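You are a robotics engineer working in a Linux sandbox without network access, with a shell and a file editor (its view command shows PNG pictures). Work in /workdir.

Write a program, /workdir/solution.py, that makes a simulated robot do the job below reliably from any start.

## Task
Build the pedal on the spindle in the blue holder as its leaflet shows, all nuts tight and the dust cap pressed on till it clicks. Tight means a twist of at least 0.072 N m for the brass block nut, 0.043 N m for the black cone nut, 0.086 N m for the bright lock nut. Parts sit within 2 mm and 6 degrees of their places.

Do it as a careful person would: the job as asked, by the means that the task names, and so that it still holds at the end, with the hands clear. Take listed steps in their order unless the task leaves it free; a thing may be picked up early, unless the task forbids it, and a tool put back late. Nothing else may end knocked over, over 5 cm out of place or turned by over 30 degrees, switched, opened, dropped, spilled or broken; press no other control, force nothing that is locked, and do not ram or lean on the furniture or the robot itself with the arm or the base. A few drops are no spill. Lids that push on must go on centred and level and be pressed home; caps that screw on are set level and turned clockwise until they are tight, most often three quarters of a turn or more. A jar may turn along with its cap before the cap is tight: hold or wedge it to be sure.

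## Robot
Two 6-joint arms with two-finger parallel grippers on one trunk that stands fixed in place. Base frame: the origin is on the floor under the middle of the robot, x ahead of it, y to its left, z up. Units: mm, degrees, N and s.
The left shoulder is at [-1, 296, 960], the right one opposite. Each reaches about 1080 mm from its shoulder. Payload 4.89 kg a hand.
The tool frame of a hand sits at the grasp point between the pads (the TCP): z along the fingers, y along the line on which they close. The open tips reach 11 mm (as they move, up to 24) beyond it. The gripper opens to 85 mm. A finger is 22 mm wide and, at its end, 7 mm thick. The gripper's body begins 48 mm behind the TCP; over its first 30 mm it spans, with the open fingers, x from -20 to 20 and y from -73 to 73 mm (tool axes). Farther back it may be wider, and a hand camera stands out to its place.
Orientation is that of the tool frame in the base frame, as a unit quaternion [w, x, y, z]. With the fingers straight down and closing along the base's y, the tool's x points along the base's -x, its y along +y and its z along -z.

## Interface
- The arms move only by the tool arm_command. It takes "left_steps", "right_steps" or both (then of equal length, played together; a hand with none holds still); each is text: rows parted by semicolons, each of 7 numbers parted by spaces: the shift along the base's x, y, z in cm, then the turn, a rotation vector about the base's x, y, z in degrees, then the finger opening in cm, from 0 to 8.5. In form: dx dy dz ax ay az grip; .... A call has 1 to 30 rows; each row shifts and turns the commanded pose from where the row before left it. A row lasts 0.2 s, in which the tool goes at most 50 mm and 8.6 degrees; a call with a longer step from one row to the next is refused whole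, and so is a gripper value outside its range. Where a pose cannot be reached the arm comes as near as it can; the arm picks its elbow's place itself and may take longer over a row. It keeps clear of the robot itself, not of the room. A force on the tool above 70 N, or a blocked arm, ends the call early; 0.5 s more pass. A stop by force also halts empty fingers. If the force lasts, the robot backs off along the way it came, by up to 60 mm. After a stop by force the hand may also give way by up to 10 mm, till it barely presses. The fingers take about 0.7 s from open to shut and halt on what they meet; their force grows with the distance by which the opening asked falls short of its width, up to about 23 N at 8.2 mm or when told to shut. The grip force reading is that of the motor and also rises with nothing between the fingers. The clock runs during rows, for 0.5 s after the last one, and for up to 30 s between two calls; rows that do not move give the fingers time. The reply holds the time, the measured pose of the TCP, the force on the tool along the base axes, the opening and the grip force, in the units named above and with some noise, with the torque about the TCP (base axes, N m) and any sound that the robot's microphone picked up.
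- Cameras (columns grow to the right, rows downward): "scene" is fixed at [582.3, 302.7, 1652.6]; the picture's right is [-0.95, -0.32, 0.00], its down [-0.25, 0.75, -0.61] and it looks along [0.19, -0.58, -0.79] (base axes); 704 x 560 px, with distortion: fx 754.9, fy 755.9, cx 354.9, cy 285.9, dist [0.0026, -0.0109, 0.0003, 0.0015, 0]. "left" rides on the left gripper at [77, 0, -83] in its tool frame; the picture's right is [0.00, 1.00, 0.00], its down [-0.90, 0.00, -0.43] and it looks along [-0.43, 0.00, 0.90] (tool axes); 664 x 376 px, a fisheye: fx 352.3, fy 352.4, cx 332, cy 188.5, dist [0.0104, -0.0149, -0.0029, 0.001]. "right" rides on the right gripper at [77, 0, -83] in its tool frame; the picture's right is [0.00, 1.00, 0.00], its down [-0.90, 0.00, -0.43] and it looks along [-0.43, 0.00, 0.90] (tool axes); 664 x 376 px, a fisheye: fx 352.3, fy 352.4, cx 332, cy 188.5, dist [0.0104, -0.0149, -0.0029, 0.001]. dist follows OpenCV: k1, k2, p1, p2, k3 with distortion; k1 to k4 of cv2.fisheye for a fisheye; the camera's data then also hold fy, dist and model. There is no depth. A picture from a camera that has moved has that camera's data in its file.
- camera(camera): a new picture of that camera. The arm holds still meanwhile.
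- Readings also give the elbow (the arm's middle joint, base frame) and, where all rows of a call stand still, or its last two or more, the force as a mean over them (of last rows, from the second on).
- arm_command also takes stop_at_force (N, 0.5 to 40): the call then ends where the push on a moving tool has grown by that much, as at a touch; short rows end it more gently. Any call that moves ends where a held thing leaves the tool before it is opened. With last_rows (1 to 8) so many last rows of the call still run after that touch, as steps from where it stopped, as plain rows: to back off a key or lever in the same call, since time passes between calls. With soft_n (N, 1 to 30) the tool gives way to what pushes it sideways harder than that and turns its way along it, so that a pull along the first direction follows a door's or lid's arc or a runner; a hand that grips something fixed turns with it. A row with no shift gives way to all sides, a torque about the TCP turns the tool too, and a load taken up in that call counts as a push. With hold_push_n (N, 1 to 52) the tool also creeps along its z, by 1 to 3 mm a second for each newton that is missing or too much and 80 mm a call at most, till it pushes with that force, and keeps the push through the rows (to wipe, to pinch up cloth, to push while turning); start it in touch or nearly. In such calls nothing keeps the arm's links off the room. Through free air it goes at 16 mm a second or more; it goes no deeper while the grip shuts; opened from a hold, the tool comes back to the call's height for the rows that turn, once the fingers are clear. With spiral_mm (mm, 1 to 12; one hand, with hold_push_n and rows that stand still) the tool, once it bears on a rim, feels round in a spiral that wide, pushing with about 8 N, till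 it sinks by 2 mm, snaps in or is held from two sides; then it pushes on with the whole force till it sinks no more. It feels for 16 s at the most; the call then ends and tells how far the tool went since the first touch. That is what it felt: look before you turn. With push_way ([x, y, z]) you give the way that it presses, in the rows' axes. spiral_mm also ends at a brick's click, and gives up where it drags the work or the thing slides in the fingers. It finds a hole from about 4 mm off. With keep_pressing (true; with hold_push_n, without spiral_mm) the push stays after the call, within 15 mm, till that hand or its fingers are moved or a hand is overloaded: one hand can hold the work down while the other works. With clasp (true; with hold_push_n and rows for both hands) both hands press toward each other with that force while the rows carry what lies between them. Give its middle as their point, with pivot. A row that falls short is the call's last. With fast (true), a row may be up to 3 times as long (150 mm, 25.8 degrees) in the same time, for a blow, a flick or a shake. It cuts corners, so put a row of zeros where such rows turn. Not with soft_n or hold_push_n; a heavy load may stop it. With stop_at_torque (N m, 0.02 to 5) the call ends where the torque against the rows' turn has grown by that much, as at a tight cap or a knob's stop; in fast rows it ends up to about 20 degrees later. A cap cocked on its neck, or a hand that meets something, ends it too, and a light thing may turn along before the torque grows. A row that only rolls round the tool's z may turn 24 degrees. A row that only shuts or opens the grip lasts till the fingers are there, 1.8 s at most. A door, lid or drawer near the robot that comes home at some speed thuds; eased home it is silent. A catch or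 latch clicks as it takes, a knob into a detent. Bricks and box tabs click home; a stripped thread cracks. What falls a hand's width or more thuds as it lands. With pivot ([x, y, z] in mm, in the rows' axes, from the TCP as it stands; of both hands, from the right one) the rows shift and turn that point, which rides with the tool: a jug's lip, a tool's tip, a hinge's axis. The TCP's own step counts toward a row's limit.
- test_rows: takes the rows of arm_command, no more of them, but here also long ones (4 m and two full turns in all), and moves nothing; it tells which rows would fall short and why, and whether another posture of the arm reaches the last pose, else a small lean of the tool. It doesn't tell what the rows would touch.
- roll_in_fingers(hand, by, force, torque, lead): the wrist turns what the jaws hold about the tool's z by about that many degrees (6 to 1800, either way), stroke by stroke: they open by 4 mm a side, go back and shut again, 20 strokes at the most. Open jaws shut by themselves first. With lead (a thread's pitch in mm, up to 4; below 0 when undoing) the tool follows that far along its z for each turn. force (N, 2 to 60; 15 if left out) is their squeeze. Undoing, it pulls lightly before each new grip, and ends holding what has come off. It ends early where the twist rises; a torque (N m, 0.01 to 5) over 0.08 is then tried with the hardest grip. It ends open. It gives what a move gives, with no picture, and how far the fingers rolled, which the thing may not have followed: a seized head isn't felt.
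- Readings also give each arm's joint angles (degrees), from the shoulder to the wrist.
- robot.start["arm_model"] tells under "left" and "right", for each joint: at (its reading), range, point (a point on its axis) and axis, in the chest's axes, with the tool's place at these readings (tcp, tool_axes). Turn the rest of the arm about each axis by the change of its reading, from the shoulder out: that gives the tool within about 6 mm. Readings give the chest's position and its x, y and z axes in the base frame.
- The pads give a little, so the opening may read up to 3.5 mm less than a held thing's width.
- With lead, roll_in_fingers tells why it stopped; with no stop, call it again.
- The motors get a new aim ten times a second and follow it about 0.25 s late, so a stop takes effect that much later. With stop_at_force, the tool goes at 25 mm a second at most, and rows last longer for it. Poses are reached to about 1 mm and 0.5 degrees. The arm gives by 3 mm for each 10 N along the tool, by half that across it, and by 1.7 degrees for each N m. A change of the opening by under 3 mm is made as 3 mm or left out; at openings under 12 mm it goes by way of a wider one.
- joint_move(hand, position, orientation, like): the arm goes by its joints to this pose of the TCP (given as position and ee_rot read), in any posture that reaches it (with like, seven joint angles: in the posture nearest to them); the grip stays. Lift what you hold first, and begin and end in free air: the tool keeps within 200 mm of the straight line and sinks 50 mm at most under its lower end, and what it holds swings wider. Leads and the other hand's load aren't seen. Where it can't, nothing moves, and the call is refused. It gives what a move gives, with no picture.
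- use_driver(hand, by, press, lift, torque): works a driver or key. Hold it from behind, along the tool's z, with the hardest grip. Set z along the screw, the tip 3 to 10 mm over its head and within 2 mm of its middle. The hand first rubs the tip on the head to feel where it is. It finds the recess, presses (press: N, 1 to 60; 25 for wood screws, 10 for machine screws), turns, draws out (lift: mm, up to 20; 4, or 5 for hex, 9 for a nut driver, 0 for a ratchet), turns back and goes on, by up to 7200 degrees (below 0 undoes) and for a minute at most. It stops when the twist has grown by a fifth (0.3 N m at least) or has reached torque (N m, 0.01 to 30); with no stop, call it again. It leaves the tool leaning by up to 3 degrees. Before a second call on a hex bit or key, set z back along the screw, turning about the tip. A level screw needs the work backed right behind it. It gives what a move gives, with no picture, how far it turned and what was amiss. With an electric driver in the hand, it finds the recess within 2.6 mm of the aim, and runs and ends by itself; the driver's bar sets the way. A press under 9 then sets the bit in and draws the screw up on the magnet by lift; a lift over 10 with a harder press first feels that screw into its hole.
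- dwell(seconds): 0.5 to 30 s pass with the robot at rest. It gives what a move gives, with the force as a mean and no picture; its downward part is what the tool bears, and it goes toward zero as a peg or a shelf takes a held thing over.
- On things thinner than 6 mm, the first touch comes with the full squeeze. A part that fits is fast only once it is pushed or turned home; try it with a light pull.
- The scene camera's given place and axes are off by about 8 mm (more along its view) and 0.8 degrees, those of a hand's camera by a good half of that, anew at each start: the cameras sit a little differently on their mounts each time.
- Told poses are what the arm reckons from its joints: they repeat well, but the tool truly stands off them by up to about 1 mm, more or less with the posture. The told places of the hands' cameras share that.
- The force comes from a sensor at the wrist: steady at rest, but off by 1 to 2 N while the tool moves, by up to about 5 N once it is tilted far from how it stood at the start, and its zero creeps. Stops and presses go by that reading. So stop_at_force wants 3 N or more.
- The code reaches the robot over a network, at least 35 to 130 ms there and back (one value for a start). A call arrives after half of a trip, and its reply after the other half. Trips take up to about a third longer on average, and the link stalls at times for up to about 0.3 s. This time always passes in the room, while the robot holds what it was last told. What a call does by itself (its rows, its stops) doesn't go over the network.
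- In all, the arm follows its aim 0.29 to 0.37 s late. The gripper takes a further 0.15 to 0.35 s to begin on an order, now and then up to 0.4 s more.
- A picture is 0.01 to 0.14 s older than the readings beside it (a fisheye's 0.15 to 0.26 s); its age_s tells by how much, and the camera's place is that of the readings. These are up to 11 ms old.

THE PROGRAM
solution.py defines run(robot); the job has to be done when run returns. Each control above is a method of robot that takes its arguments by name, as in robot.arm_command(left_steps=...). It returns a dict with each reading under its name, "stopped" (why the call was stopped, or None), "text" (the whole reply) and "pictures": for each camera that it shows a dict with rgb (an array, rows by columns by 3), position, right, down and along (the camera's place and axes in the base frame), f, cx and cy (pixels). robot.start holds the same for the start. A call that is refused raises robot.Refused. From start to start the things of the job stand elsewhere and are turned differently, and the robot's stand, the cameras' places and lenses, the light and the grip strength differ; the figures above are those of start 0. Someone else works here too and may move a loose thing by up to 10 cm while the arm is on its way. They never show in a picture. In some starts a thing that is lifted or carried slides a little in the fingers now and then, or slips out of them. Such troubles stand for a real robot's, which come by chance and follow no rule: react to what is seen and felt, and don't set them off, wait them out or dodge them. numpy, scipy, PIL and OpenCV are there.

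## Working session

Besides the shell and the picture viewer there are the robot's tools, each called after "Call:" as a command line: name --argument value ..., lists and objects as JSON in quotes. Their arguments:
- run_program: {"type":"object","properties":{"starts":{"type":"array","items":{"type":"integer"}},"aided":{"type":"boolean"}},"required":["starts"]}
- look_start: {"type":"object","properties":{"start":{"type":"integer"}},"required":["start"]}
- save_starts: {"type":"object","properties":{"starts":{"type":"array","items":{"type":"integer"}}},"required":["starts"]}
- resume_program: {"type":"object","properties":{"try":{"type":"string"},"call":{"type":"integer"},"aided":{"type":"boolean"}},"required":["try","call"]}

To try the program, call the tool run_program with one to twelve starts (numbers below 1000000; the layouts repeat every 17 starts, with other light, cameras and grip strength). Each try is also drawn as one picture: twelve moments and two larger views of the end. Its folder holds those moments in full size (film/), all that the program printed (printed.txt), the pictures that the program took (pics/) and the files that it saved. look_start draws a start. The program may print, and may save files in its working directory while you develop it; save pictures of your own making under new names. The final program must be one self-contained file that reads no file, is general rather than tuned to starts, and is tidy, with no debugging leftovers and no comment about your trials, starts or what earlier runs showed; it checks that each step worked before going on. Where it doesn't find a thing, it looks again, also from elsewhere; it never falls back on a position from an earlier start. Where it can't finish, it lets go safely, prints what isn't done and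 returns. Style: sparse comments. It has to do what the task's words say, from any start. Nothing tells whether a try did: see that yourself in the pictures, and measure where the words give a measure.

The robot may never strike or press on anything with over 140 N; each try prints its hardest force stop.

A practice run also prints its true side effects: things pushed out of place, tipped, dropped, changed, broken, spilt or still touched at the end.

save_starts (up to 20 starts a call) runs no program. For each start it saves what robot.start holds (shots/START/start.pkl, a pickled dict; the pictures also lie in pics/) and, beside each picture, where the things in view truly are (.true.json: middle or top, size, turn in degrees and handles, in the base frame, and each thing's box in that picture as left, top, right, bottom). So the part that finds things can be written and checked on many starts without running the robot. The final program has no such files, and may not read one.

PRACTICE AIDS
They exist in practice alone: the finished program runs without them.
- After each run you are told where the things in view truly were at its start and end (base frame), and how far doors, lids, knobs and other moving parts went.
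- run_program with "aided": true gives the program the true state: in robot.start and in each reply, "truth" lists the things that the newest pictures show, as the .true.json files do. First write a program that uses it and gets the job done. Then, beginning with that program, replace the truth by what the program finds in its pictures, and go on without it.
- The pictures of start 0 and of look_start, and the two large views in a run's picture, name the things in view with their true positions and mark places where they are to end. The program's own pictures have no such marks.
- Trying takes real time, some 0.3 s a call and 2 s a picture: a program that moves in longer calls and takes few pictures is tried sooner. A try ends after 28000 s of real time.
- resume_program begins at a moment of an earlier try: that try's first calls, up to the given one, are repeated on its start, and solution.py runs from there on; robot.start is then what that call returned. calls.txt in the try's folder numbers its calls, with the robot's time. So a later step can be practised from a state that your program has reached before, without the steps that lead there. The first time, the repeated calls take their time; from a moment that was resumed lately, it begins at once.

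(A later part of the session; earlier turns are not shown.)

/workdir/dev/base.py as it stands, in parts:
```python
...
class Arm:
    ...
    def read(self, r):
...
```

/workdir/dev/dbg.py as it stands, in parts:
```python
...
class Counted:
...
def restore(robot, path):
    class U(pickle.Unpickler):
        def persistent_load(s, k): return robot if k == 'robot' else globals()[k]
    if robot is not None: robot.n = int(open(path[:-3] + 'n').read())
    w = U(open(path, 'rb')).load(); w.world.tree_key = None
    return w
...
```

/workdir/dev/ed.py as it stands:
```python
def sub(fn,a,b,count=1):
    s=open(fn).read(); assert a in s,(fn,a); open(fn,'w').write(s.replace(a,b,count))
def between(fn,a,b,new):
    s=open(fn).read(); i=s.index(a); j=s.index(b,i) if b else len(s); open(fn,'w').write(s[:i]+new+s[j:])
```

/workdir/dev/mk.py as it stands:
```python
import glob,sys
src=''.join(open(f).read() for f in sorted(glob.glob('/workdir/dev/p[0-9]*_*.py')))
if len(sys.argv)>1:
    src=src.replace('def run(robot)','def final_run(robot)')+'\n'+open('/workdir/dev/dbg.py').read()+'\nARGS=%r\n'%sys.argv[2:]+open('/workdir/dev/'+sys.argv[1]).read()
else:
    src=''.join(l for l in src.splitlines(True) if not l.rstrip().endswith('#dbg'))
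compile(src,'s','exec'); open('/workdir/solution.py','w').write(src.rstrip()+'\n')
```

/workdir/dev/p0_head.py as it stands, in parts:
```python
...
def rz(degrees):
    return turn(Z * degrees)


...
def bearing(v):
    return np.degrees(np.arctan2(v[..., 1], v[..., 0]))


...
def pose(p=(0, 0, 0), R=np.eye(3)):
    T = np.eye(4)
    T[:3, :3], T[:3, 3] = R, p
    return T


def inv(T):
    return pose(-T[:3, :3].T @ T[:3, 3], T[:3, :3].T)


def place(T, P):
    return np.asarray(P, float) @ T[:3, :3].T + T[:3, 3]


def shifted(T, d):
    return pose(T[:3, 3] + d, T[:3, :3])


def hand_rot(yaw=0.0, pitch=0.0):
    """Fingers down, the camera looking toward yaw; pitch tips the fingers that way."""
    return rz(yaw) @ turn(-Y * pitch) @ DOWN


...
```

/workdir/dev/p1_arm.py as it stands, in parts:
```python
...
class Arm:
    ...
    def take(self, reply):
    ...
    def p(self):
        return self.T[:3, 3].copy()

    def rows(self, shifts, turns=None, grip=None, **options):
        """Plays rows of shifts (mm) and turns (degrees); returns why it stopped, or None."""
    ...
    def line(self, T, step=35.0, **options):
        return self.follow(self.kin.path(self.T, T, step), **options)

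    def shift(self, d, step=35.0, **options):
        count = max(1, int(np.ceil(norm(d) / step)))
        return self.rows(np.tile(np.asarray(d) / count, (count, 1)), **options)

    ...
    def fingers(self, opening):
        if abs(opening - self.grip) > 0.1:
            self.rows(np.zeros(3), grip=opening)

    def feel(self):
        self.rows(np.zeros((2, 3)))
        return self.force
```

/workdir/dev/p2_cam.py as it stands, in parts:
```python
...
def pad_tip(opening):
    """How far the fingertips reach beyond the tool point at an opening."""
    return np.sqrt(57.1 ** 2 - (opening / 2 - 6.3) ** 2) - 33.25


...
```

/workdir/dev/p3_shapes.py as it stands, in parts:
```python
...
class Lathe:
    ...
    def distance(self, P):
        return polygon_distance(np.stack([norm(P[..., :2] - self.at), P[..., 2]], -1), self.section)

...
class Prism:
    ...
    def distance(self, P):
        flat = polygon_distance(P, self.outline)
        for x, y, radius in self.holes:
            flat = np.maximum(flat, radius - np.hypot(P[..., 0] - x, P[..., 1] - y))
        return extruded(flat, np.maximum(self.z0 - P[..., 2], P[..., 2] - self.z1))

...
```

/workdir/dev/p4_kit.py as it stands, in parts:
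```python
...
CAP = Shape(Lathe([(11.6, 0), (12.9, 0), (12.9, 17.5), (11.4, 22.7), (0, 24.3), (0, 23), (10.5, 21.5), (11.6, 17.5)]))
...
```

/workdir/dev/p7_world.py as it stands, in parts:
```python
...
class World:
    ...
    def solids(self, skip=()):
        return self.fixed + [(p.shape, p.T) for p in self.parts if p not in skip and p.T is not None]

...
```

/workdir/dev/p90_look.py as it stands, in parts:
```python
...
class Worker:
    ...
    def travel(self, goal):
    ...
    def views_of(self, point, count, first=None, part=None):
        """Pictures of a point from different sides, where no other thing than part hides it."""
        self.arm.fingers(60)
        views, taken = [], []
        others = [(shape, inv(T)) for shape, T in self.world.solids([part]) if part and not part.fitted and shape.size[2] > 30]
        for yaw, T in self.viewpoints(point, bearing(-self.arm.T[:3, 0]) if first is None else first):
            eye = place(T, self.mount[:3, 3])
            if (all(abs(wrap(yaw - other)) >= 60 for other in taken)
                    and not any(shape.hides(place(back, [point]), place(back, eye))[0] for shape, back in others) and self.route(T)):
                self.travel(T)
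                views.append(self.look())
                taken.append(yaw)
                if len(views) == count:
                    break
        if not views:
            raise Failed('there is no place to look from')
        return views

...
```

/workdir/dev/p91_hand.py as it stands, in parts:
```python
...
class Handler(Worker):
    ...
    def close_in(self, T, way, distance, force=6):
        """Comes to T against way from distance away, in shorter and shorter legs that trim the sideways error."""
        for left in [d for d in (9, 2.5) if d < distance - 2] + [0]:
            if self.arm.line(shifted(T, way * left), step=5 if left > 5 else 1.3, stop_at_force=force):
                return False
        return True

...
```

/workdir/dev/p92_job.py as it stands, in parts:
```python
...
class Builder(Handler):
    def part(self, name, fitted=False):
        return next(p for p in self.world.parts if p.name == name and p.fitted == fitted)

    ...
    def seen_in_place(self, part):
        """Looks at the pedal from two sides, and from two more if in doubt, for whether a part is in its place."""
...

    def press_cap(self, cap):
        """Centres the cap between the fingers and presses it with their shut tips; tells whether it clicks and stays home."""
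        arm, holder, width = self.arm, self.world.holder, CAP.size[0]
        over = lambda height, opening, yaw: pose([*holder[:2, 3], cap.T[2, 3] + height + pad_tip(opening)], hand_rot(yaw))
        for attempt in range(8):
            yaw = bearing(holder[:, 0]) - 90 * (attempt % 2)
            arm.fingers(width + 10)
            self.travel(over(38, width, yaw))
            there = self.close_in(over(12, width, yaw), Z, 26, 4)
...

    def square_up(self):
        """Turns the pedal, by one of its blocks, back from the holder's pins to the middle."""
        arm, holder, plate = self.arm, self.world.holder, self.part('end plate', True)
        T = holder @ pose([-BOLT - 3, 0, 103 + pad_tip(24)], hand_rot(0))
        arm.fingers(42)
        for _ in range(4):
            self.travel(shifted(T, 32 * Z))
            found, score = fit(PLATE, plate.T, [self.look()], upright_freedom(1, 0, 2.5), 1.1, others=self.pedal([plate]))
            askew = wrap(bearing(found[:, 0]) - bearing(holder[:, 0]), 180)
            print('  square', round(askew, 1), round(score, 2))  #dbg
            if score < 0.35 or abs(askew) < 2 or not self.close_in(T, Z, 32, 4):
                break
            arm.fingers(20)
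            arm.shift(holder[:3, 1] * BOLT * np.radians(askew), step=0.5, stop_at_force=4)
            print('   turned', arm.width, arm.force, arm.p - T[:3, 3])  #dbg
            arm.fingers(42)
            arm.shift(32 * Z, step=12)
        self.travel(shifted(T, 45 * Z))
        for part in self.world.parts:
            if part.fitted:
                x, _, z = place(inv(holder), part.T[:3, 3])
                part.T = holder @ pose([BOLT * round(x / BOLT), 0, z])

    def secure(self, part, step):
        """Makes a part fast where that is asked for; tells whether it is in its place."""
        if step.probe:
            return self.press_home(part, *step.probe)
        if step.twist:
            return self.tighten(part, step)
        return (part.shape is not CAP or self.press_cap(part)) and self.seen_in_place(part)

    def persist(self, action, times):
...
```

```bash
cd /workdir/dev
grep -n "def hides" -A12 p3_shapes.py; python - <<'E'
from ed import *
between('p92_job.py','    def press_cap(self, cap):','    def square_up(self):','''    def centre_cap(self, T):
        """Takes the cap by its sides at T, works it to and fro and leaves it in the middle of its play; False if it isn't there."""
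        arm, width = self.arm, CAP.size[0]
        arm.fingers(width + 10)
        self.travel(shifted(T, 26 * Z))
        there = self.close_in(T, Z, 26, 4)
        if there:
            start = arm.p
            arm.fingers(width - 9)
            there = abs(arm.width - width) < 2
        if there:
            reach, places = 3.5 if arm.clicked else 2.2, []
            for d in (X, -2 * X, X + Y, -2 * Y):
                arm.shift(reach * d, step=1.2)
                places.append(arm.p)
                print('   play', arm.p - T[:3, 3], arm.force)  #dbg
            arm.shift(reach * Y + [(places[0] + places[1] - 2 * start)[0] / 2, (places[2] + places[3] - 2 * start)[1] / 2, 0], step=1.2)
        print('  cap', there, arm.p - T[:3, 3], arm.force, arm.width)  #dbg
        arm.fingers(width + 10)
        arm.shift(26 * Z, step=8)
        return there

    def press_cap(self, cap):
        """Presses the cap till it clicks and stays down, leaning another way each time that its rim catches."""
        arm, holder = self.arm, self.world.holder
        over = lambda height, opening: pose([*holder[:2, 3], cap.T[2, 3] + height + pad_tip(opening)], hand_rot(bearing(holder[:, 0])))

        def touch():
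            arm.line(over(CAP.size[2] - 6, 0), step=1.5, stop_at_force=3)
            arm.rows(np.zeros((6, 3)), hold_push_n=6)
            return arm.p[2]

        tops, latched = [], 0
        for lean in [0 * X] + [rz(a) @ Y for a in (180, 0, 90, 270, 225, 45, 135, 315)] * 2:
            if not self.centre_cap(over(12, CAP.size[0])):
                return False
            arm.fingers(0)
            rest = arm.feel()
            tops.append(touch())
            for force in (12, 18, 24, 30, 36, 42, 48, 52, 52):
                was_home = arm.clicked and force > 18
                give = 0.3 * (arm.force - rest + lean * min(force, 30) / 4) * [1, 1, 0]
                arm.rows(np.outer([0.5, 0.5, 0, 0, 0, 0], give), hold_push_n=force)
                print('  press', force, arm.p - over(CAP.size[2], 0)[:3, 3], arm.force - rest)  #dbg
                if was_home:
                    break
            arm.shift(26 * Z, step=3)
            sunk = max(tops) - touch()
            arm.shift(20 * Z, step=3)
            print('  sunk', round(sunk, 1), arm.clicked)  #dbg
            latched += arm.clicked
            if arm.clicked and (sunk > 0.85 or latched > 2):
                return True
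        return arm.clicked

''')
sub('p92_job.py',"        return (part.shape is not CAP or self.press_cap(part)) and self.seen_in_place(part)\n","        return self.press_cap(part) if part.shape is CAP else self.seen_in_place(part)\n")
sub('p90_look.py',"""        others = [(shape, inv(T)) for shape, T in self.world.solids([part]) if part and not part.fitted and shape.size[2] > 30]
""","""        others = [(shape, inv(T)) for shape, T in self.world.solids([part])
                  if part and not part.fitted and shape.size[2] > 30 and shape.distance(place(inv(T), point)) > 1]
""")
E
cat > x5.py <<'E'
def run(robot):
    robot=Counted(robot,limit=480)
    w=restore(robot,glob.glob('/workdir/runs/030_start25/ck_cap.pkl')[0]); w.__class__=Builder; arm=w.arm; arm.take(robot.start); arm.grip=0; arm.clicked=False
    cap=w.part('dust cap',True); H=w.world.holder; yaw=bearing(H[:,0])
    G=lambda d=0*X,z=0: pose([*(H[:3,3]+d)[:2],cap.T[2,3]+12+z+pad_tip(25.8)],hand_rot(yaw))
    print(w.press_cap(cap))
    H0=H.copy()
    for d in (1.0*Y,1.5*Y,-1*X+Y,-1.2*Y):
        arm.fingers(36); arm.line(G(0*X,26),step=8); w.close_in(G(),Z,26,3); arm.fingers(17)
        arm.shift(9*Z,step=1.5); arm.line(G(0*X,3)); arm.line(G(0*X,-2),step=1.2,stop_at_force=3); arm.fingers(36); arm.shift(26*Z,step=8)
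        w.world.holder=shifted(H0,d); print('OFFSET',d); print(w.press_cap(cap))
    print('.'*1500)
E
python mk.py x5.py
```

```text
126:    def hides(self, P, eye):
127-        steps = np.r_[0.4, 0.9, 1.5, 2.2, 3, 4, 5.2, 6.5, np.arange(8, min(norm(self.size) + 10, 150), 2.5)]
128-        return (self.distance(P[:, None] + steps[:, None] * unit(eye - P)[:, None], 0.0) < -0.12).any(1)
129-
130-    def edges(self, eye, spacing):
131-        """The edge points seen from eye, and their directions."""
132-        found = np.vstack([s.edges(eye, spacing) for s in self.solids])
133-        found = found[~self.hides(found[:, :3], eye)]
134-        return found[:, :3], found[:, 3:]
135-
136-    @functools.cached_property
137-    def skin(self):
138-        """Points on the surface, a few millimetres apart."""
```

Call:
resume_program --try "030_start25" --call 937

```text
start 25: the program ran to its end; ended at 1959 s after 198 calls; force stops 0; side effects: none; picture: runs/041_start25/film.png
truly, at the start (base frame, mm): dust seal middle [634.0, -627.0, 759.0], turned -77.0 degrees; ball cage middle [619.0, -563.0, 759.0], turned -77.0 degrees; ball cage middle [726.0, -472.0, 759.0], turned -77.0 degrees; pedal cup middle [695.0, -613.0, 762.0], turned -77.0 degrees; pedal cup middle [680.0, -549.0, 758.0], turned -77.0 degrees; pedal cage frame middle [679.0, -301.0, 764.0], turned -128.0 degrees; chrome barrel middle [701.0, -246.0, 792.0], turned -90.0 degrees; tread block middle [837.0, -318.0, 781.0], turned -170.0 degrees; tread block middle [936.0, -104.0, 752.0], turned -81.0 degrees; outer end plate middle [772.0, -150.0, 759.0], turned -90.0 degrees; spindle washer middle [755.0, -599.0, 758.0], turned -77.0 degrees; brass block nut middle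 [647.0, -119.0, 761.0], turned -90.0 degrees; brass block nut middle [646.0, -179.0, 761.0], turned -90.0 degrees; black cone nut middle [741.0, -535.0, 761.0], turned -77.0 degrees; bright lock nut middle [816.0, -575.0, 760.0], turned -77.0 degrees; black dust cap middle [770.0, -274.0, 761.0], turned -164.0 degrees
truly, at the end (base frame, mm): pedal cage frame middle [725.0, -365.0, 824.0], turned 87.0 degrees; chrome barrel middle [725.0, -365.0, 820.0], turned -93.0 degrees; tread block middle [726.0, -339.0, 820.0], turned -92.0 degrees; tread block middle [724.0, -391.0, 820.0], turned 87.0 degrees; outer end plate middle [725.0, -365.0, 862.0], turned -93.0 degrees; brass block nut middle [727.0, -339.0, 868.0], turned 60.0 degrees; brass block nut middle [724.0, -391.0, 868.0], turned -109.0 degrees; black dust cap middle [725.0, -365.0, 877.0], turned -165.0 degrees; bearing board middle [711.0, -542.0, 750.0], turned -77.0 degrees; block board middle [746.0, -185.0, 754.0], turned -90.0 degrees; pedal leaflet middle [1001.0, -400.0, 873.0], turned -93.0 degrees; scrap tray middle [775.0, -8.0, 761.0], turned -90.0 degrees; pulley middle [655.0, 30.0, 761.0], turned -90.0 degrees
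play [0.28 0.3  0.63] [ 5.4  1.9 -0.9]
   play [0.48 1.   0.63] [ 1.3 -2.9 -0.4]
   play [ 0.48 -0.4   0.23] [ 2.9  5.1 -0.3]
  cap True [ 0.68 -0.2   0.33] [ 0.6  1.6 -0.5] 25.6
  press 12 [0.68 0.4  0.1 ] [-0.72 -0.76 12.73]
  press 18 [ 0.58 -0.    0.  ] [-0.45  0.49 18.29]
  !! 1110 ['heard: snap']
  press 24 [ 0.18  0.3  -1.3 ] [-2.72 -0.04 24.57]
  press 30 [ 0.08  0.3  -1.3 ] [-3.73  1.33 30.8 ]
  sunk 0.9 True
True
  !! 1122 ['heard: pop']
OFFSET [-0.  -1.2 -0. ]
   play [0.98 0.2  0.53] [-4.4  1.8  0.4]
   play [-0.52  0.5   0.83] [ 4.5  1.5 -0.2]
   play [0.38 1.1  0.43] [-0.6 -2.9 -0.1]
   play [ 0.38 -0.1   0.63] [-0.5  5.2 -0.4]
  cap True [0.38 0.1  0.63] [-0.2  1.6 -0.4] 25.6
  press 12 [0.28 0.8  0.2 ] [-2.34  0.86 12.46]
  press 18 [ 0.28  0.8  -0.1 ] [-1.8   0.16 18.14]
  press 24 [ 0.18  0.5  -0.3 ] [-2.24  1.52 24.01]
  !! 1147 ['heard: snap']
  press 30 [-0.32  0.8  -1.2 ] [-2.43 -1.06 29.84]
  press 36 [-0.42  0.7  -1.3 ] [-1.94  0.96 36.15]
  sunk 1.3 True
True
.........................................................................................................................................................................................................................................................................................................................................................................................................................................................................................................................................................................................................................................................................................................................................................................................................................................................................................................................................................................................................................................................................................................................................................................................................................................................................................................................................................................................................................................................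...................................................................................................
```

```bash
cd /workdir/runs/041_start25; head -130 printed.txt | cut -c1-80 | grep -v '^\.\.\.\|press [14]'
```

```text
   play [ 0.88 -0.5   0.33] [-5.7 -0.7  1.7]
   play [-0.82 -0.7   0.33] [5.2 0.1 0. ]
   play [-0.52 -0.2   0.43] [ 1.6 -3.9 -0.2]
   play [-0.12 -1.2   0.33] [-0.7  3.7 -0.5]
  cap True [-0.22 -1.    0.33] [-0.5  1.3 -0.5] 25.6
  press 24 [ 0.78  0.3  -0.3 ] [-2.66  0.02 24.55]
  !! 975 ['heard: snap']
  press 30 [ 0.48  0.4  -1.1 ] [-4.3  -0.14 29.78]
  press 36 [ 0.28  0.4  -1.2 ] [-1.82  1.28 36.29]
  !! 977 ['heard: pop']
  sunk 0.1 False
   play [ 0.68 -0.1  -0.27] [-3.2  1.6 -0.3]
   play [-0.52  0.1   0.03] [ 5.3  1.5 -0.5]
   play [-0.12  0.6  -0.37] [ 1.6 -2.1 -0.1]
   play [ 0.08 -0.4   0.03] [ 0.6  5.1 -0.4]
  cap True [-0.32  0.1   0.03] [ 2.   1.4 -0.4] 25.6
  !! 1000 ['heard: snap']
  press 24 [-0.12  0.2  -1.  ] [-0.48  4.52 24.04]
  press 30 [-0.12  0.1  -1.1 ] [-3.35  7.05 30.8 ]
  sunk 1.1 True
True
  !! 1012 ['heard: pop']
OFFSET [0. 1. 0.]
   play [ 0.88 -0.1  -0.07] [-5.4  2.1 -0.2]
   play [-0.62 -0.   -0.07] [6.6 1.8 0.1]
   play [0.18 0.9  0.23] [ 0.9 -2.1  0.1]
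   play [-0.02 -0.6   0.43] [0.5 5.5 0.2]
  cap True [-0.02 -0.3   0.43] [-0.4  1.5 -0.1] 25.6
  press 24 [ 0.18  0.5  -0.1 ] [-0.72 -0.62 23.96]
  !! 1037 ['heard: snap']
  press 30 [-0.22  0.3  -1.3 ] [-2.91  1.17 30.07]
  press 36 [-0.32  0.3  -1.3 ] [-1.91  0.76 36.77]
  sunk 1.4 True
True
  !! 1049 ['heard: pop']
OFFSET [0.  1.5 0. ]
   play [ 0.68 -0.1   0.23] [-4.   1.5  0.3]
   play [-0.62 -0.2   0.43] [ 6.7  1.1 -0.3]
   play [-0.22  0.6   0.23] [ 1.6 -3.4 -0.3]
   play [ 0.18 -0.5   0.53] [-0.1  4.3 -0.4]
  cap True [ 0.18 -0.4   0.53] [-0.1  1.2 -0.3] 25.6
  press 24 [ 0.18  0.3  -0.2 ] [-3.07  0.12 24.36]
  !! 1074 ['heard: snap']
  press 30 [-0.52  0.2  -1.1 ] [-0.71  1.31 29.86]
  press 36 [-0.42  0.3  -1.2 ] [-3.06 -0.67 36.56]
  sunk 1.3 True
True
  !! 1086 ['heard: pop']
OFFSET [-1.  1.  0.]
   play [1.38 0.1  0.23] [-2.4  1.5 -0.4]
   play [0.28 0.3  0.63] [ 5.4  1.9 -0.9]
   play [0.48 1.   0.63] [ 1.3 -2.9 -0.4]
   play [ 0.48 -0.4   0.23] [ 2.9  5.1 -0.3]
  cap True [ 0.68 -0.2   0.33] [ 0.6  1.6 -0.5] 25.6
  !! 1110 ['heard: snap']
  press 24 [ 0.18  0.3  -1.3 ] [-2.72 -0.04 24.57]
  press 30 [ 0.08  0.3  -1.3 ] [-3.73  1.33 30.8 ]
  sunk 0.9 True
True
  !! 1122 ['heard: pop']
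OFFSET [-0.  -1.2 -0. ]
   play [0.98 0.2  0.53] [-4.4  1.8  0.4]
   play [-0.52  0.5   0.83] [ 4.5  1.5 -0.2]
   play [0.38 1.1  0.43] [-0.6 -2.9 -0.1]
   play [ 0.38 -0.1   0.63] [-0.5  5.2 -0.4]
  cap True [0.38 0.1  0.63] [-0.2  1.6 -0.4] 25.6
  press 24 [ 0.18  0.5  -0.3 ] [-2.24  1.52 24.01]
  !! 1147 ['heard: snap']
  press 30 [-0.32  0.8  -1.2 ] [-2.43 -1.06 29.84]
  press 36 [-0.42  0.7  -1.3 ] [-1.94  0.96 36.15]
  sunk 1.3 True
True
```

```bash
cd /workdir/dev; python - <<'E'
from ed import *
between('p92_job.py','    def centre_cap(self, T):','    def press_cap(self, cap):','''    def centre_cap(self, T):
        """Centres the cap between the fingers at T, and works it round if it has clicked; False if it isn't there."""
        arm, width = self.arm, CAP.size[0]
        arm.fingers(width + 10)
        self.travel(shifted(T, 26 * Z))
        there = self.close_in(T, Z, 26, 4)
        if there:
            arm.fingers(width - 9)
            there = abs(arm.width - width) < 2
        if there and arm.clicked:
            ring = [3.5 * rz(a) @ X + 2 * Z for a in range(0, 720, 45)]
            arm.rows(np.diff([0 * X] + ring + [0 * X], axis=0))
        print('  cap', there, arm.p - T[:3, 3], arm.force, arm.width)  #dbg
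        arm.fingers(width + 10)
        arm.shift(26 * Z, step=8)
        return there

''')
sub('p92_job.py',"""            if not self.centre_cap(over(12, CAP.size[0])):
                return False
""","""            if (tops or not arm.clicked) and not self.centre_cap(over(12, CAP.size[0])):
                return False
""")
sub('p92_job.py',"""            arm.fingers(0)
            rest = arm.feel()
            tops.append(touch())
""","""            arm.fingers(0)
            self.travel(over(CAP.size[2] + 13, 0))
            rest = arm.feel()
            tops.append(touch())
""")
E
cd ../runs; sed -n 28,75p 037_start33/printed.txt | cut -c1-210
```

```text
  width 22.4 22 [ 0.31 -0.59  0.51] [-0.38 -0.29  1.35]
  inhand [0.46 0.21 0.  ] [0. 0.] 0.34 [0.31 0.23 0.  ] [3.5 0. ] 0.36
  rod 28 [-0.24  0.45] 0.86
  lower 37.9 end 37.3 [ 0.06 -0.23] [ 0.1 -0.4  1.9]
  probe lower cup 0.1 [ 0.  -0.7  2.5] 15.6
CK cup call 167 269.5
== frame
  inspect frame [ 873.82 -274.28  751.49] [-0.01  0.35  0.22] tilt 98.3 [0.55] 0.55
  choose frame 92 None
  choose frame 1730 (6.6, 57.6, 'pitch', -88, 'on pad', array([-20.2,   0. ,  -2.3]), 82, 67.6, array([0., 0., 1.]))
  pre frame [-0.18 -0.14  0.  ] 0.59
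  width 57.6 57.6 [-0.25  0.18  0.22] [-0.45  0.09  0.7 ]
  inhand [ 0.65  0.06 -0.  ] [ 0.2 -0. ] 0.53 [0.75 0.07 0.42] [ 0.1 -0. ] 0.53
  set True [ 0.01 -0.32 -0.16] tilt 17.0 15.0
  inspect frame [ 406.48 -306.62  790.05] [ 0.77 13.33  0.43] tilt 0.0 [0.36] 0.52
  choose frame 56 (1.0, 57.6, 'pitch', 0, 'on pad', array([ 0. ,  0. , 11.2]), 90, 67.6, array([0., 0., 1.]))
  pre frame [-0.11  0.29  0.  ] 0.6
  width 57.2 57.6 [0.63 0.43 0.27] [-0.58 -0.1   0.56]
  inhand [-0.56  0.15  0.  ] [2.2 0. ] 0.42 [-0.2   0.11 -4.68] [0.2 0. ] 0.49
  rod 28 [0.49 0.11] 0.77
  lower 43.8 end 33.6 [-0.05 -0.15] [ 0.  -0.1  0.9]
   found 11 [-1.29  0.94] -3.1
  lower 39.5 end 33.6 [0.15 0.11] [-0.1 -0.5  0.9]
Trying again: the frame did not go down its rod
  inhand [-0.28 -0.12 -0.  ] [2.9 0. ] 0.43 [-0.22 -0.11 -4.78] [0.2 0. ] 0.5
  rod 28 [0.81 0.44] 0.73
  lower 43.3 end 33.6 [ 0.1 -0.3] [ 0.  -0.1  1.3]
   found 11 [-1.29  0.94] -3.6
  lower 39.4 end 33.6 [-0.01 -0.24] [-0.2 -0.4  0.9]
Trying again: the frame did not go down its rod
  inhand [-0.23  0.33 -0.  ] [ 1.2 -0. ] 0.22 [-4.3   0.23  9.95] [-6.6  0. ] 0.27
  set True [-0.17 -2.19 30.12] tilt 0.0 0.0
  inspect frame [ 406.13 -321.65  790.05] [ 0.41 -1.71  0.  ] tilt 0.0 [0.52] 0.5
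  choose frame 56 (1.0, 57.6, 'pitch', 0, 'on pad', array([ 0. ,  0. , 11.2]), 89, 67.6, array([0., 0., 1.]))
  pre frame [ 0.02 -0.07  0.  ] 0.61
  width 57.2 57.6 [ 0.05 -0.18  0.57] [-0.42  0.14  0.06]
  inhand [-0.19  0.35  0.  ] [-0.2 -0. ] 0.49 [-0.47  0.32  1.17] [0.1 0. ] 0.5
  rod 28 [0.38 0.31] 0.77
  lower 33.4 end 33.6 [-0.07 -0.15] [-0.2 -0.4  1. ]
  seat frame [ 0.36  0.27 -0.78] -0.0 0.44
CK frame call 405 613.8
== barrel
  choose barrel 336 (0.5, 16, 'pitch', -15, 'on pad', array([-8.3,  0. , 19.4]), 90, 26, array([0., 0., 1.]))
  pre barrel [-2.17 -0.76  0.  ] 0.45
  width 15.6 16 [-0.2  -0.27  0.54] [ 0.05 -0.4   0.93]
  inhand [ 0.07 -0.43 -0.  ] [0.3 0. ] 0.61 [-0.02 -0.42  0.22] [0.3 0. ] 0.61
  rod 28 [-0.07 -0.19] 0.72
  lower 40.8 end 39.6 [0.03 0.21] [ 0.3 -0.5  1.4]
```

```bash
cd /workdir/runs; python - <<'E'
import glob,re
for f in sorted(glob.glob('02[89]_*/printed.txt')+glob.glob('037_*/printed.txt')):
    L=open(f).read().splitlines(); step=''
    for i,l in enumerate(L):
        if l.startswith('=='): step=l[3:]
        if l.startswith('  inhand'):
            v=[float(x) for x in re.findall(r'-?\d+\.?\d*',l)]
            a,b=v[:6],v[6:]
            if b[5]-a[5]>0.025 or abs(b[2])>3:
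                nxt=[x for x in L[i+1:i+9] if x.startswith(('  lower','  set','Trying'))][:2]
                print(f[:11],step,a[0],a[3],a[5],'|',b[0],b[2],b[3],b[5],'|',' ; '.join(x.strip()[:26] for x in nxt))
E
```

```text
028_start18 cage -0.26 0.0 0.7 | -0.15 -0.0 -4.7 0.78 | lower 36.2 end 37.2 [ 0.01
028_start18 block1 0.42 -1.1 0.55 | 2.77 -1.85 1.9 0.63 | lower 38.9 end 38.6 [0.76 
028_start18 block2 0.89 -0.2 0.5 | 2.78 -3.06 1.1 0.61 | lower 130.4 end 38.6 [0.22 ; lower 35.8 end 38.6 [-0.08
028_start18 nut2 -0.15 0.0 0.47 | -0.15 -0.0 -1.8 0.5 | lower 129.1 end 129.2 [ 0.
028_start18 cup2 0.06 0.0 0.3 | -0.25 0.0 7.0 0.35 | lower 116.4 end 117.8 [ 0.
028_start18 cage2 0.29 0.0 0.48 | 0.36 0.0 -5.7 0.51 | lower 127.8 end 129.4 [ 0.
028_start18 cone -1.24 0.0 0.48 | -1.18 0.0 -3.1 0.54 | lower 132.8 end 132.2 [ 0.
028_start21 cage 0.22 0.0 0.7 | 0.33 0.0 -5.3 0.77 | lower 36.7 end 38.2 [0.18 
028_start21 cup -0.36 0.0 0.42 | -0.31 0.0 2.7 0.47 | lower 36.5 end 38.3 [-0.19
028_start21 frame -0.71 0.5 0.56 | 0.38 -1.52 -0.9 0.63 | lower 41.0 end 33.6 [ 0.39 ; lower 36.8 end 33.6 [0.49 
028_start21 frame 0.04 0.1 0.57 | 1.1 -1.47 -1.3 0.63 | lower 41.0 end 33.6 [ 0.39 ; lower 36.8 end 33.6 [0.49 
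028_start21 frame -0.02 -0.0 0.56 | 0.81 -1.36 -1.4 0.62 | lower 41.0 end 33.6 [ 0.39 ; lower 36.8 end 33.6 [0.49 
028_start21 frame -2.55 1.7 0.5 | 0.5 -3.47 -0.7 0.6 | lower 36.9 end 33.6 [ 0.96 ; lower 33.6 end 33.6 [0.36 
028_start21 block1 0.71 -0.2 0.49 | 2.72 -2.97 1.3 0.59 | lower 129.2 end 38.6 [0.31 ; lower 37.4 end 38.6 [0.74 
028_start21 block2 0.46 0.6 0.54 | 1.71 -0.66 1.6 0.59 | set True [ 0.61 -0.14  0.7 ; lower 38.5 end 38.6 [0.11 
028_start21 block2 1.4 0.3 0.47 | 2.92 -2.69 1.5 0.52 | lower 38.5 end 38.6 [0.11 
028_start21 nut2 -0.34 0.0 0.56 | -0.28 0.0 -1.2 0.61 | lower 129.0 end 129.2 [0.3
028_start21 cage2 -0.17 0.0 0.44 | -0.11 0.0 -3.8 0.47 | lower 127.1 end 128.4 [ 0.
028_start21 washer 0.55 0.0 0.55 | 0.53 0.0 -2.4 0.58 | lower 137.3 end 139.2 [ 0.
028_start21 lock 0.29 0.0 0.35 | 0.42 0.0 -4.1 0.41 | lower 143.2 end 143.1 [-0.
028_start22  2.3 0.3 0.44 | 3.55 -2.74 -2.8 0.64 | set True [-0.52 -0.57 -0.2
028_start22 cage 0.26 0.0 0.69 | 0.33 0.0 -3.6 0.72 | lower 38.4 end 37.2 [-0.53
028_start22 cup -0.19 0.0 0.4 | -0.39 -0.0 -3.9 0.45 | lower 35.8 end 37.3 [0.27 
028_start22 frame -1.45 0.2 0.53 | -0.31 -0.62 -0.5 0.6 | set True [ 0.48 -0.35  0.9 ; lower 33.6 end 33.6 [-0.21
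028_start22 block1 0.42 0.9 0.57 | 0.55 -4.51 -2.1 0.6 | lower 103.1 end 38.6 [-0.0 ; lower 38.5 end 38.6 [ 0.45
028_start22 block1 0.61 1.3 0.56 | 0.13 -4.34 -2.9 0.6 | lower 103.1 end 38.6 [-0.0 ; lower 38.5 end 38.6 [ 0.45
028_start22 block2 0.98 -0.0 0.55 | 2.34 -5.51 -1.4 0.6 | lower 39.2 end 38.6 [0.18 
028_start30 cage 0.02 0.0 0.77 | 0.07 -0.0 -2.4 0.82 | lower 35.9 end 37.2 [ 0.19
028_start30 block1 -0.95 1.2 0.44 | -1.1 -4.08 -0.6 0.43 | lower 134.7 end 38.6 [0.16 ; lower 39.9 end 38.6 [-0.35
028_start30 cage2 1.44 0.0 0.62 | 1.52 -0.0 -3.8 0.69 | lower 127.6 end 129.4 [ 0.
028_start30 washer 0.65 0.0 0.64 | 0.49 -0.0 -1.7 0.68 | lower 135.3 end 135.2 [0.0 ; Trying again: the washer i
028_start32  1.75 1.3 0.54 | -0.21 1.17 -1.1 0.57 | set True [0.32 0.21 1.64]
028_start32 cage 0.47 0.0 0.72 | 0.6 0.0 -4.9 0.79 | lower 36.2 end 37.2 [ 0.45
028_start32 cup 0.12 0.0 0.35 | 0.17 0.0 2.8 0.39 | lower 35.4 end 37.3 [ 0.21
029_start17 cage 0.48 0.0 0.76 | 0.52 -0.0 -1.5 0.8 | lower 35.8 end 37.2 [-0.24
029_start17 block1 -2.43 3.7 0.52 | -4.51 -3.75 2.9 0.63 | 
029_start17 block2 1.1 0.2 0.51 | 2.84 -3.19 1.4 0.6 | lower 38.6 end 38.6 [-0.43
029_start17 cage2 1.83 0.0 0.47 | 1.6 0.0 4.2 0.51 | lower 127.9 end 129.4 [0.0
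029_start17 washer 0.04 0.0 0.52 | 0.07 -0.0 -3.6 0.57 | lower 135.8 end 138.2 [-0.
029_start18 cage -0.16 0.0 0.72 | -0.1 0.0 -3.3 0.75 | lower 36.0 end 37.2 [0.06 
029_start18 block1 0.56 -1.5 0.52 | 2.76 -2.11 2.9 0.62 | lower 133.8 end 38.6 [0.3  ; lower 39.0 end 38.6 [ 0.2 
029_start18 block2 1.27 1.2 0.51 | 1.81 1.23 -2.6 0.55 | lower 38.6 end 38.6 [-0.69
029_start18 cone -1.13 0.0 0.57 | -0.9 0.0 -3.2 0.63 | lower 146.1 end 132.2 [-0. ; lower 132.7 end 132.2 [-0.
029_start20 cage 0.2 0.0 0.67 | 0.31 -0.0 -6.8 0.77 | lower 35.9 end 36.2 [ 0.12
029_start20 cup -0.2 0.0 0.34 | -0.07 -0.0 3.1 0.38 | lower 37.8 end 37.3 [0.22 
029_start20 block1 1.3 0.3 0.53 | 3.08 -5.85 -0.6 0.56 | lower 133.0 end 38.6 [ 0.5 ; lower 38.5 end 38.6 [ 0.53
029_start20 block1 -0.05 0.0 0.52 | 1.92 -6.13 -0.8 0.58 | lower 133.0 end 38.6 [ 0.5 ; lower 38.5 end 38.6 [ 0.53
029_start20 block2 1.23 -0.9 0.51 | 3.22 -3.06 0.6 0.56 | lower 132.2 end 38.6 [0.49 ; lower 38.7 end 38.6 [0.09 
029_start20 nut1 0.19 0.0 0.49 | 0.55 -0.0 -5.3 0.59 | lower 129.3 end 129.2 [0.0
029_start20 cage2 0.33 0.0 0.52 | 0.34 -0.0 -7.2 0.55 | lower 127.8 end 129.4 [-0.
029_start22  0.29 -0.2 0.41 | 3.31 -2.25 -4.4 0.61 | set True [ 0.15  0.24 -0.6
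029_start22 cage 0.32 0.0 0.73 | 0.39 0.0 -3.4 0.78 | lower 35.6 end 36.2 [0.15 
029_start22 cup -0.06 0.0 0.52 | 0.4 0.0 5.5 0.61 | lower 35.9 end 37.3 [-0.48
029_start22 block1 1.18 0.4 0.53 | 1.16 -3.02 -1.8 0.54 | lower 38.1 end 38.6 [ 0.73
029_start22 block2 -0.07 1.3 0.49 | 1.79 -5.37 1.1 0.61 | lower 37.4 end 38.6 [0.23 
029_start22 nut1 0.79 0.0 0.51 | 0.9 0.0 -4.8 0.54 | lower 129.3 end 129.2 [-0.
029_start22 cage2 -0.13 0.0 0.5 | 0.05 -0.0 6.7 0.53 | lower 127.2 end 128.4 [-0.
029_start22 cone -0.8 0.0 0.56 | -0.66 0.0 -5.2 0.6 | lower 132.9 end 132.2 [ 0.
029_start22 washer -0.16 0.0 0.51 | -0.29 0.0 0.7 0.57 | lower 142.9 end 135.2 [-0. ; lower 135.3 end 135.2 [-0.
029_start25  0.46 0.2 0.44 | -1.05 -2.25 -0.7 0.55 | set True [ 0.43 -0.56 -1.4
029_start25 cup -0.13 0.0 0.29 | -0.29 0.0 3.9 0.34 | lower 37.8 end 37.3 [-0.28
029_start25 frame 1.15 -0.6 0.37 | 0.42 3.33 0.2 0.37 | set True [0.41 0.35 0.36]  ; lower 33.5 end 33.6 [-0.09
029_start25 block2 0.91 0.6 0.6 | 1.98 -1.93 1.4 0.63 | lower 39.1 end 38.6 [-0.28
029_start30  -1.17 0.3 0.55 | -2.55 -2.59 -1.6 0.6 | set True [-0.45 -0.69 -0.7
029_start30 cage -0.03 0.0 0.75 | 0.04 -0.0 -2.5 0.83 | lower 35.8 end 37.2 [-0.11
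029_start30 cup -0.43 0.0 0.51 | -0.45 -0.0 -5.0 0.61 | lower 35.5 end 37.3 [0.45 
029_start30 frame -0.08 0.0 0.55 | 0.21 0.89 -0.0 0.58 | set True [5.85 1.52 0.3 ] 
029_start30 block1 -0.19 0.2 0.52 | 1.32 -2.75 1.1 0.57 | lower 133.6 end 38.6 [-0.5
029_start30 block2 -0.09 0.0 0.49 | 1.67 -3.01 1.2 0.6 | lower 129.2 end 38.6 [0.44
029_start30 washer -0.47 0.0 0.65 | -0.44 -0.0 -2.9 0.69 | lower 135.4 end 135.2 [0.0
029_start30 lock -0.13 0.0 0.63 | -0.1 0.0 1.0 0.67 | 
037_start23 block1 0.3 0.0 0.56 | 1.93 -3.08 1.2 0.62 | lower 39.5 end 38.6 [-0.18
037_start23 nut1 -0.12 0.0 0.56 | -0.03 -0.0 -4.0 0.61 | lower 128.9 end 129.2 [-0.
037_start24 cup -1.21 0.0 0.38 | -1.16 0.0 3.0 0.41 | lower 115.1 end 37.3 [ 0.3 ; lower 34.7 end 37.3 [ 0.1 
037_start24 block1 0.14 -0.0 0.52 | 1.87 -3.07 1.2 0.6 | lower 39.3 end 38.6 [ 0.28
037_start24 block2 -0.12 -0.0 0.44 | 1.5 -2.55 1.1 0.51 | lower 39.0 end 38.6 [ 0.52
037_start24 nut2 0.14 0.0 0.61 | 0.04 0.0 -2.2 0.68 | lower 129.4 end 129.2 [-0.
037_start24 cup2 -0.41 0.0 0.27 | -0.71 -0.0 5.4 0.3 | lower 117.3 end 118.8 [0.4
037_start26 nut1 0.39 0.0 0.58 | 0.2 -0.01 -3.3 0.61 | lower 129.1 end 129.2 [0.2
037_start26 cone -0.77 0.0 0.54 | -0.7 0.0 -2.0 0.59 | lower 132.6 end 132.2 [-0.
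037_start26 washer -0.08 0.0 0.41 | 0.08 0.0 -3.8 0.44 | lower 135.6 end 135.2 [0.2
037_start27 block1 2.1 1.2 0.54 | 3.01 -6.54 -1.5 0.61 | lower 39.1 end 38.6 [ 0.15
037_start28 cage -0.42 0.0 0.64 | -0.31 0.0 -5.9 0.76 | lower 39.7 end 37.2 [-0.  
037_start28 cup -0.49 0.0 0.34 | -0.38 0.0 3.2 0.37 | lower 35.7 end 37.3 [ 0.28
037_start28 block1 0.67 -0.3 0.46 | 2.92 -6.91 -1.4 0.54 | lower 38.8 end 38.6 [ 0.46
037_start28 block2 -0.21 -0.4 0.44 | 2.34 -3.81 1.1 0.56 | lower 129.5 end 38.6 [0.64 ; lower 37.2 end 38.6 [0.24 
037_start28 cup2 0.2 0.0 0.3 | 0.24 0.0 -0.5 0.36 | lower 116.6 end 117.8 [-0.
037_start28 washer 0.66 0.0 0.57 | 0.54 0.0 -5.2 0.61 | lower 135.3 end 135.2 [ 0.
037_start28 lock -0.23 0.0 0.4 | -0.29 -0.0 5.7 0.43 | lower 143.4 end 143.1 [ 0.
037_start29 cup -0.59 0.0 0.43 | -0.44 -0.0 3.1 0.47 | lower 38.4 end 37.3 [ 0.05
037_start29 block1 1.16 0.1 0.48 | 1.1 -4.89 1.7 0.55 | lower 110.9 end 38.6 [ 0.6 ; lower 107.1 end 38.6 [ 0.1
037_start29 block1 0.59 -0.5 0.54 | 1.66 -1.6 0.2 0.57 | lower 39.1 end 38.6 [ 0.71
037_start29 block2 0.62 0.5 0.56 | 1.97 -2.12 1.5 0.59 | lower 38.8 end 38.6 [ 0.03
037_start29 block2 -0.0 -0.0 0.57 | 1.29 -2.03 1.0 0.61 | lower 38.8 end 38.6 [ 0.03
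037_start29 nut1 -0.65 0.0 0.53 | -0.38 -0.0 -3.6 0.61 | lower 129.0 end 129.2 [-0.
037_start29 cage2 -0.54 0.0 0.45 | -0.51 -0.0 -8.8 0.53 | lower 127.6 end 129.4 [0.3
037_start31 cage 0.58 0.0 0.77 | 0.65 0.0 -3.2 0.83 | lower 35.8 end 36.2 [-0.03
037_start31 block1 0.9 0.2 0.53 | 1.97 -1.99 1.1 0.57 | lower 38.6 end 38.6 [0.08 
037_start31 block2 0.57 0.2 0.56 | 1.68 -1.88 1.1 0.61 | lower 39.0 end 38.6 [ 0.34
037_start31 cone -0.34 0.0 0.6 | -0.28 -0.0 -1.8 0.67 | lower 132.6 end 132.2 [ 0.
037_start33 frame -0.56 2.2 0.42 | -0.2 -4.68 0.2 0.49 | lower 43.8 end 33.6 [-0.05 ; lower 39.5 end 33.6 [0.15 
037_start33 frame -0.28 2.9 0.43 | -0.22 -4.78 0.2 0.5 | lower 43.3 end 33.6 [ 0.1  ; lower 39.4 end 33.6 [-0.01
037_start33 frame -0.23 1.2 0.22 | -4.3 9.95 -6.6 0.27 | set True [-0.17 -2.19 30.1 ; lower 33.4 end 33.6 [-0.07
037_start33 block1 0.93 0.4 0.55 | 2.42 -2.62 1.5 0.6 | lower 132.7 end 38.6 [0.23 ; lower 39.1 end 38.6 [ 0.23
037_start33 block2 1.74 -0.4 0.51 | 3.02 -2.43 0.6 0.56 | lower 39.1 end 38.6 [0.24 
037_start33 nut2 0.31 0.0 0.46 | -2.8 0.0 -1.2 0.56 | lower 132.8 end 129.2 [-0. ; Trying again: the brass nu
037_start33 washer 0.31 0.0 0.52 | 0.34 -0.0 -2.8 0.57 | lower 135.5 end 137.2 [-0.
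037_start33 lock 0.13 0.0 0.22 | 3.11 -0.0 -4.5 0.35 | lower 143.3 end 143.1 [0.1
```

```bash
cd /workdir/runs; sed -n 56,84p 037_start29/printed.txt | cut -c1-130; echo; sed -n 183,197p 037_start28/printed.txt | cut -c1-130; echo; sed -n 136,150p 037_start33/printed.txt | cut -c1-130;  sed -n 20,26p 037_start29/printed.txt | cut -c1-130
```

```text
== block1
  inspect tread block [ 564.04 -411.58  781.2 ] [ 0.32  0.38 -0.22] tilt 0.0 [0.51] 0.5
  choose tread block 84 (0.6, 24.6, 'pitch', 0, 'on pad', array([0. , 0. , 5.2]), 16, 34.6, array([0., 0., 1.]))
  pre tread block [-0.32 -0.1   0.  ] 0.52
  width 24.1 24.6 [ 0.38 -0.32  0.67] [-0.17 -1.05  0.18]
  inhand [ 0.48  0.08 -0.  ] [ 0.4 -0. ] 0.54 [ 1.74  0.02 -1.84] [ 1.2 -0. ] 0.55
  rod 28 [0.4  0.36] 0.59
  lower 42.1 end 38.6 [0.58 0.44] [ 0.1 -0.9  0.6]
Trying again: the tread block did not go down its rod
  inhand [1.16 0.18 0.  ] [0.1 0. ] 0.48 [ 1.1   0.2  -4.89] [1.7 0. ] 0.55
  rod 28 [-0.87 -0.33] 0.71
  lower 110.9 end 38.6 [ 0.67 -0.28] [-0.3 -1.  -0.8]
   found 0 [0. 0.] -3.2
  lower 107.1 end 38.6 [ 0.17 -0.08] [-0.5 -1.1  0.1]
   found 1 [0.8 0. ] -3.8
  lower 102.9 end 38.6 [-0.39  0.41] [ 0.4 -0.9 -1. ]
   found 2 [0.4  0.69] -3.4
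  lower 41.8 end 38.6 [0.07 0.53] [ 0.1 -0.9  0.4]
Trying again: the tread block did not go down its rod
  inhand [-3.5   0.16  0.  ] [-0.4 -0. ] 0.59 [-3.03  0.13 -0.97] [0. 0.] 0.58
  set True [-0.49 -0.41  3.31] tilt 1.0 0.0
  inspect tread block [ 449.58 -364.09  781.2 ] [-0.2   0.67  0.  ] tilt 0.0 [0.59] 0.58
  choose tread block 84 (0.0, 24.6, 'pitch', 0, 'on pad', array([0. , 0. , 5.2]), 90, 34.6, array([0., 0., 1.]))
  pre tread block [0.25 0.02 0.  ] 0.61
  width 24.1 24.6 [ 0.07 -0.23  0.57] [ 0.33 -1.18  0.37]
  inhand [ 0.59  0.13 -0.  ] [-0.5  0. ] 0.54 [ 1.66  0.08 -1.6 ] [ 0.2 -0. ] 0.57
  rod 28 [ 0.11 -0.67] 0.64
  lower 39.1 end 38.6 [ 0.71 -0.37] [ 0.3 -1.6  0.6]
  seat tread block [0.32 0.14 0.1 ] -0.5 0.54

  choose washer 312 (0.0, 15.8, 'pitch', -35, 'on pad', array([-7.5,  0. , -2.4]), 94, 25.8, array([0., 0., 1.]))
  pre washer [-0.03  0.57  0.  ] 0.9
  width 15.2 15.8 [-0.29  0.29  0.27] [ 0.45  2.53 -0.17]
  inhand [-1.1   0.51 -0.  ] [0. 0.] 0.45 [-1.12  0.47 -0.  ] [ 0.1 -0. ] 0.47
  rod 28 [-0.06  0.17] 0.78
  lower 144.5 end 135.2 [ 0.04 -0.29] [-0.1  2.1 -0.6]
   found 0 [0. 0.] -3.6
  lower 139.2 end 135.2 [ 0.04 -0.39] [ 0.3  1.3 -0.7]
Trying again: the washer did not go down its rod
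  inhand [ 0.66  0.08 -0.  ] [0. 0.] 0.57 [ 0.54 -0.04  0.  ] [-5.2  0. ] 0.61
  rod 28 [ 0.26 -0.12] 0.8
  lower 135.3 end 135.2 [ 0.34 -0.14] [0.1 2.3 0.1]
  probe washer -0.6 [ 0.3  2.4 -1.1] 15.2
CK washer call 787 1261.3
== lock

  pre brass nut [-1.75 -0.64  0.  ] 0.52
  width 10.8 11 [0.25 0.12 0.36] [ 0.27 -0.31  0.92]
  inhand [ 0.31  0.28 -0.  ] [0. 0.] 0.46 [-2.8  -0.03  0.  ] [-1.2  0. ] 0.56
  plate [ 0.08 -1.  ] 87.3 0.66
  rod 28 [-0.19  0.61] 0.75
  rim 0.8
  lower 132.8 end 129.2 [-0.26  0.17] [ 0.4 -0.5  1.9]
Trying again: the brass nut did not go down its rod
  inhand [-0.19  0.16 -0.  ] [0. 0.] 0.56 [-0.22  0.17 -0.  ] [ 1.1 -0. ] 0.58
  plate [ 1.46 -0.59] 87.2 0.69
  rod 28 [-0.32  0.61] 0.71
  lower 132.7 end 129.2 [ 1.06 -0.13] [ 0.3 -0.2  1.4]
   found 14 [-0.49 -1.52] -3.8
  lower 129.0 end 129.2 [-0.25 -0.31] [-0.2 -0.4  1.4]
   nut [-0.04  1.81  0.  ] -2.4 0.67
  inhand [1.57 0.26 0.  ] [0. 0.] 0.74 [1.6  0.25 0.  ] [-1.6 -0. ] 0.73
  rod 28 [ 0.02 -0.02] 0.88
  lower 35.6 end 37.2 [0.05 0.1 ] [ 1.1 -1.6  2. ]
  probe ball cage 0.7 [ 1.3 -1.3 -0.1] 14.3
  !! 135 ['stopped in row 1 (right hand): the held thing left the tool; the commanded pose is now the measured one']
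CK cage call 137 220.9
== cup
```

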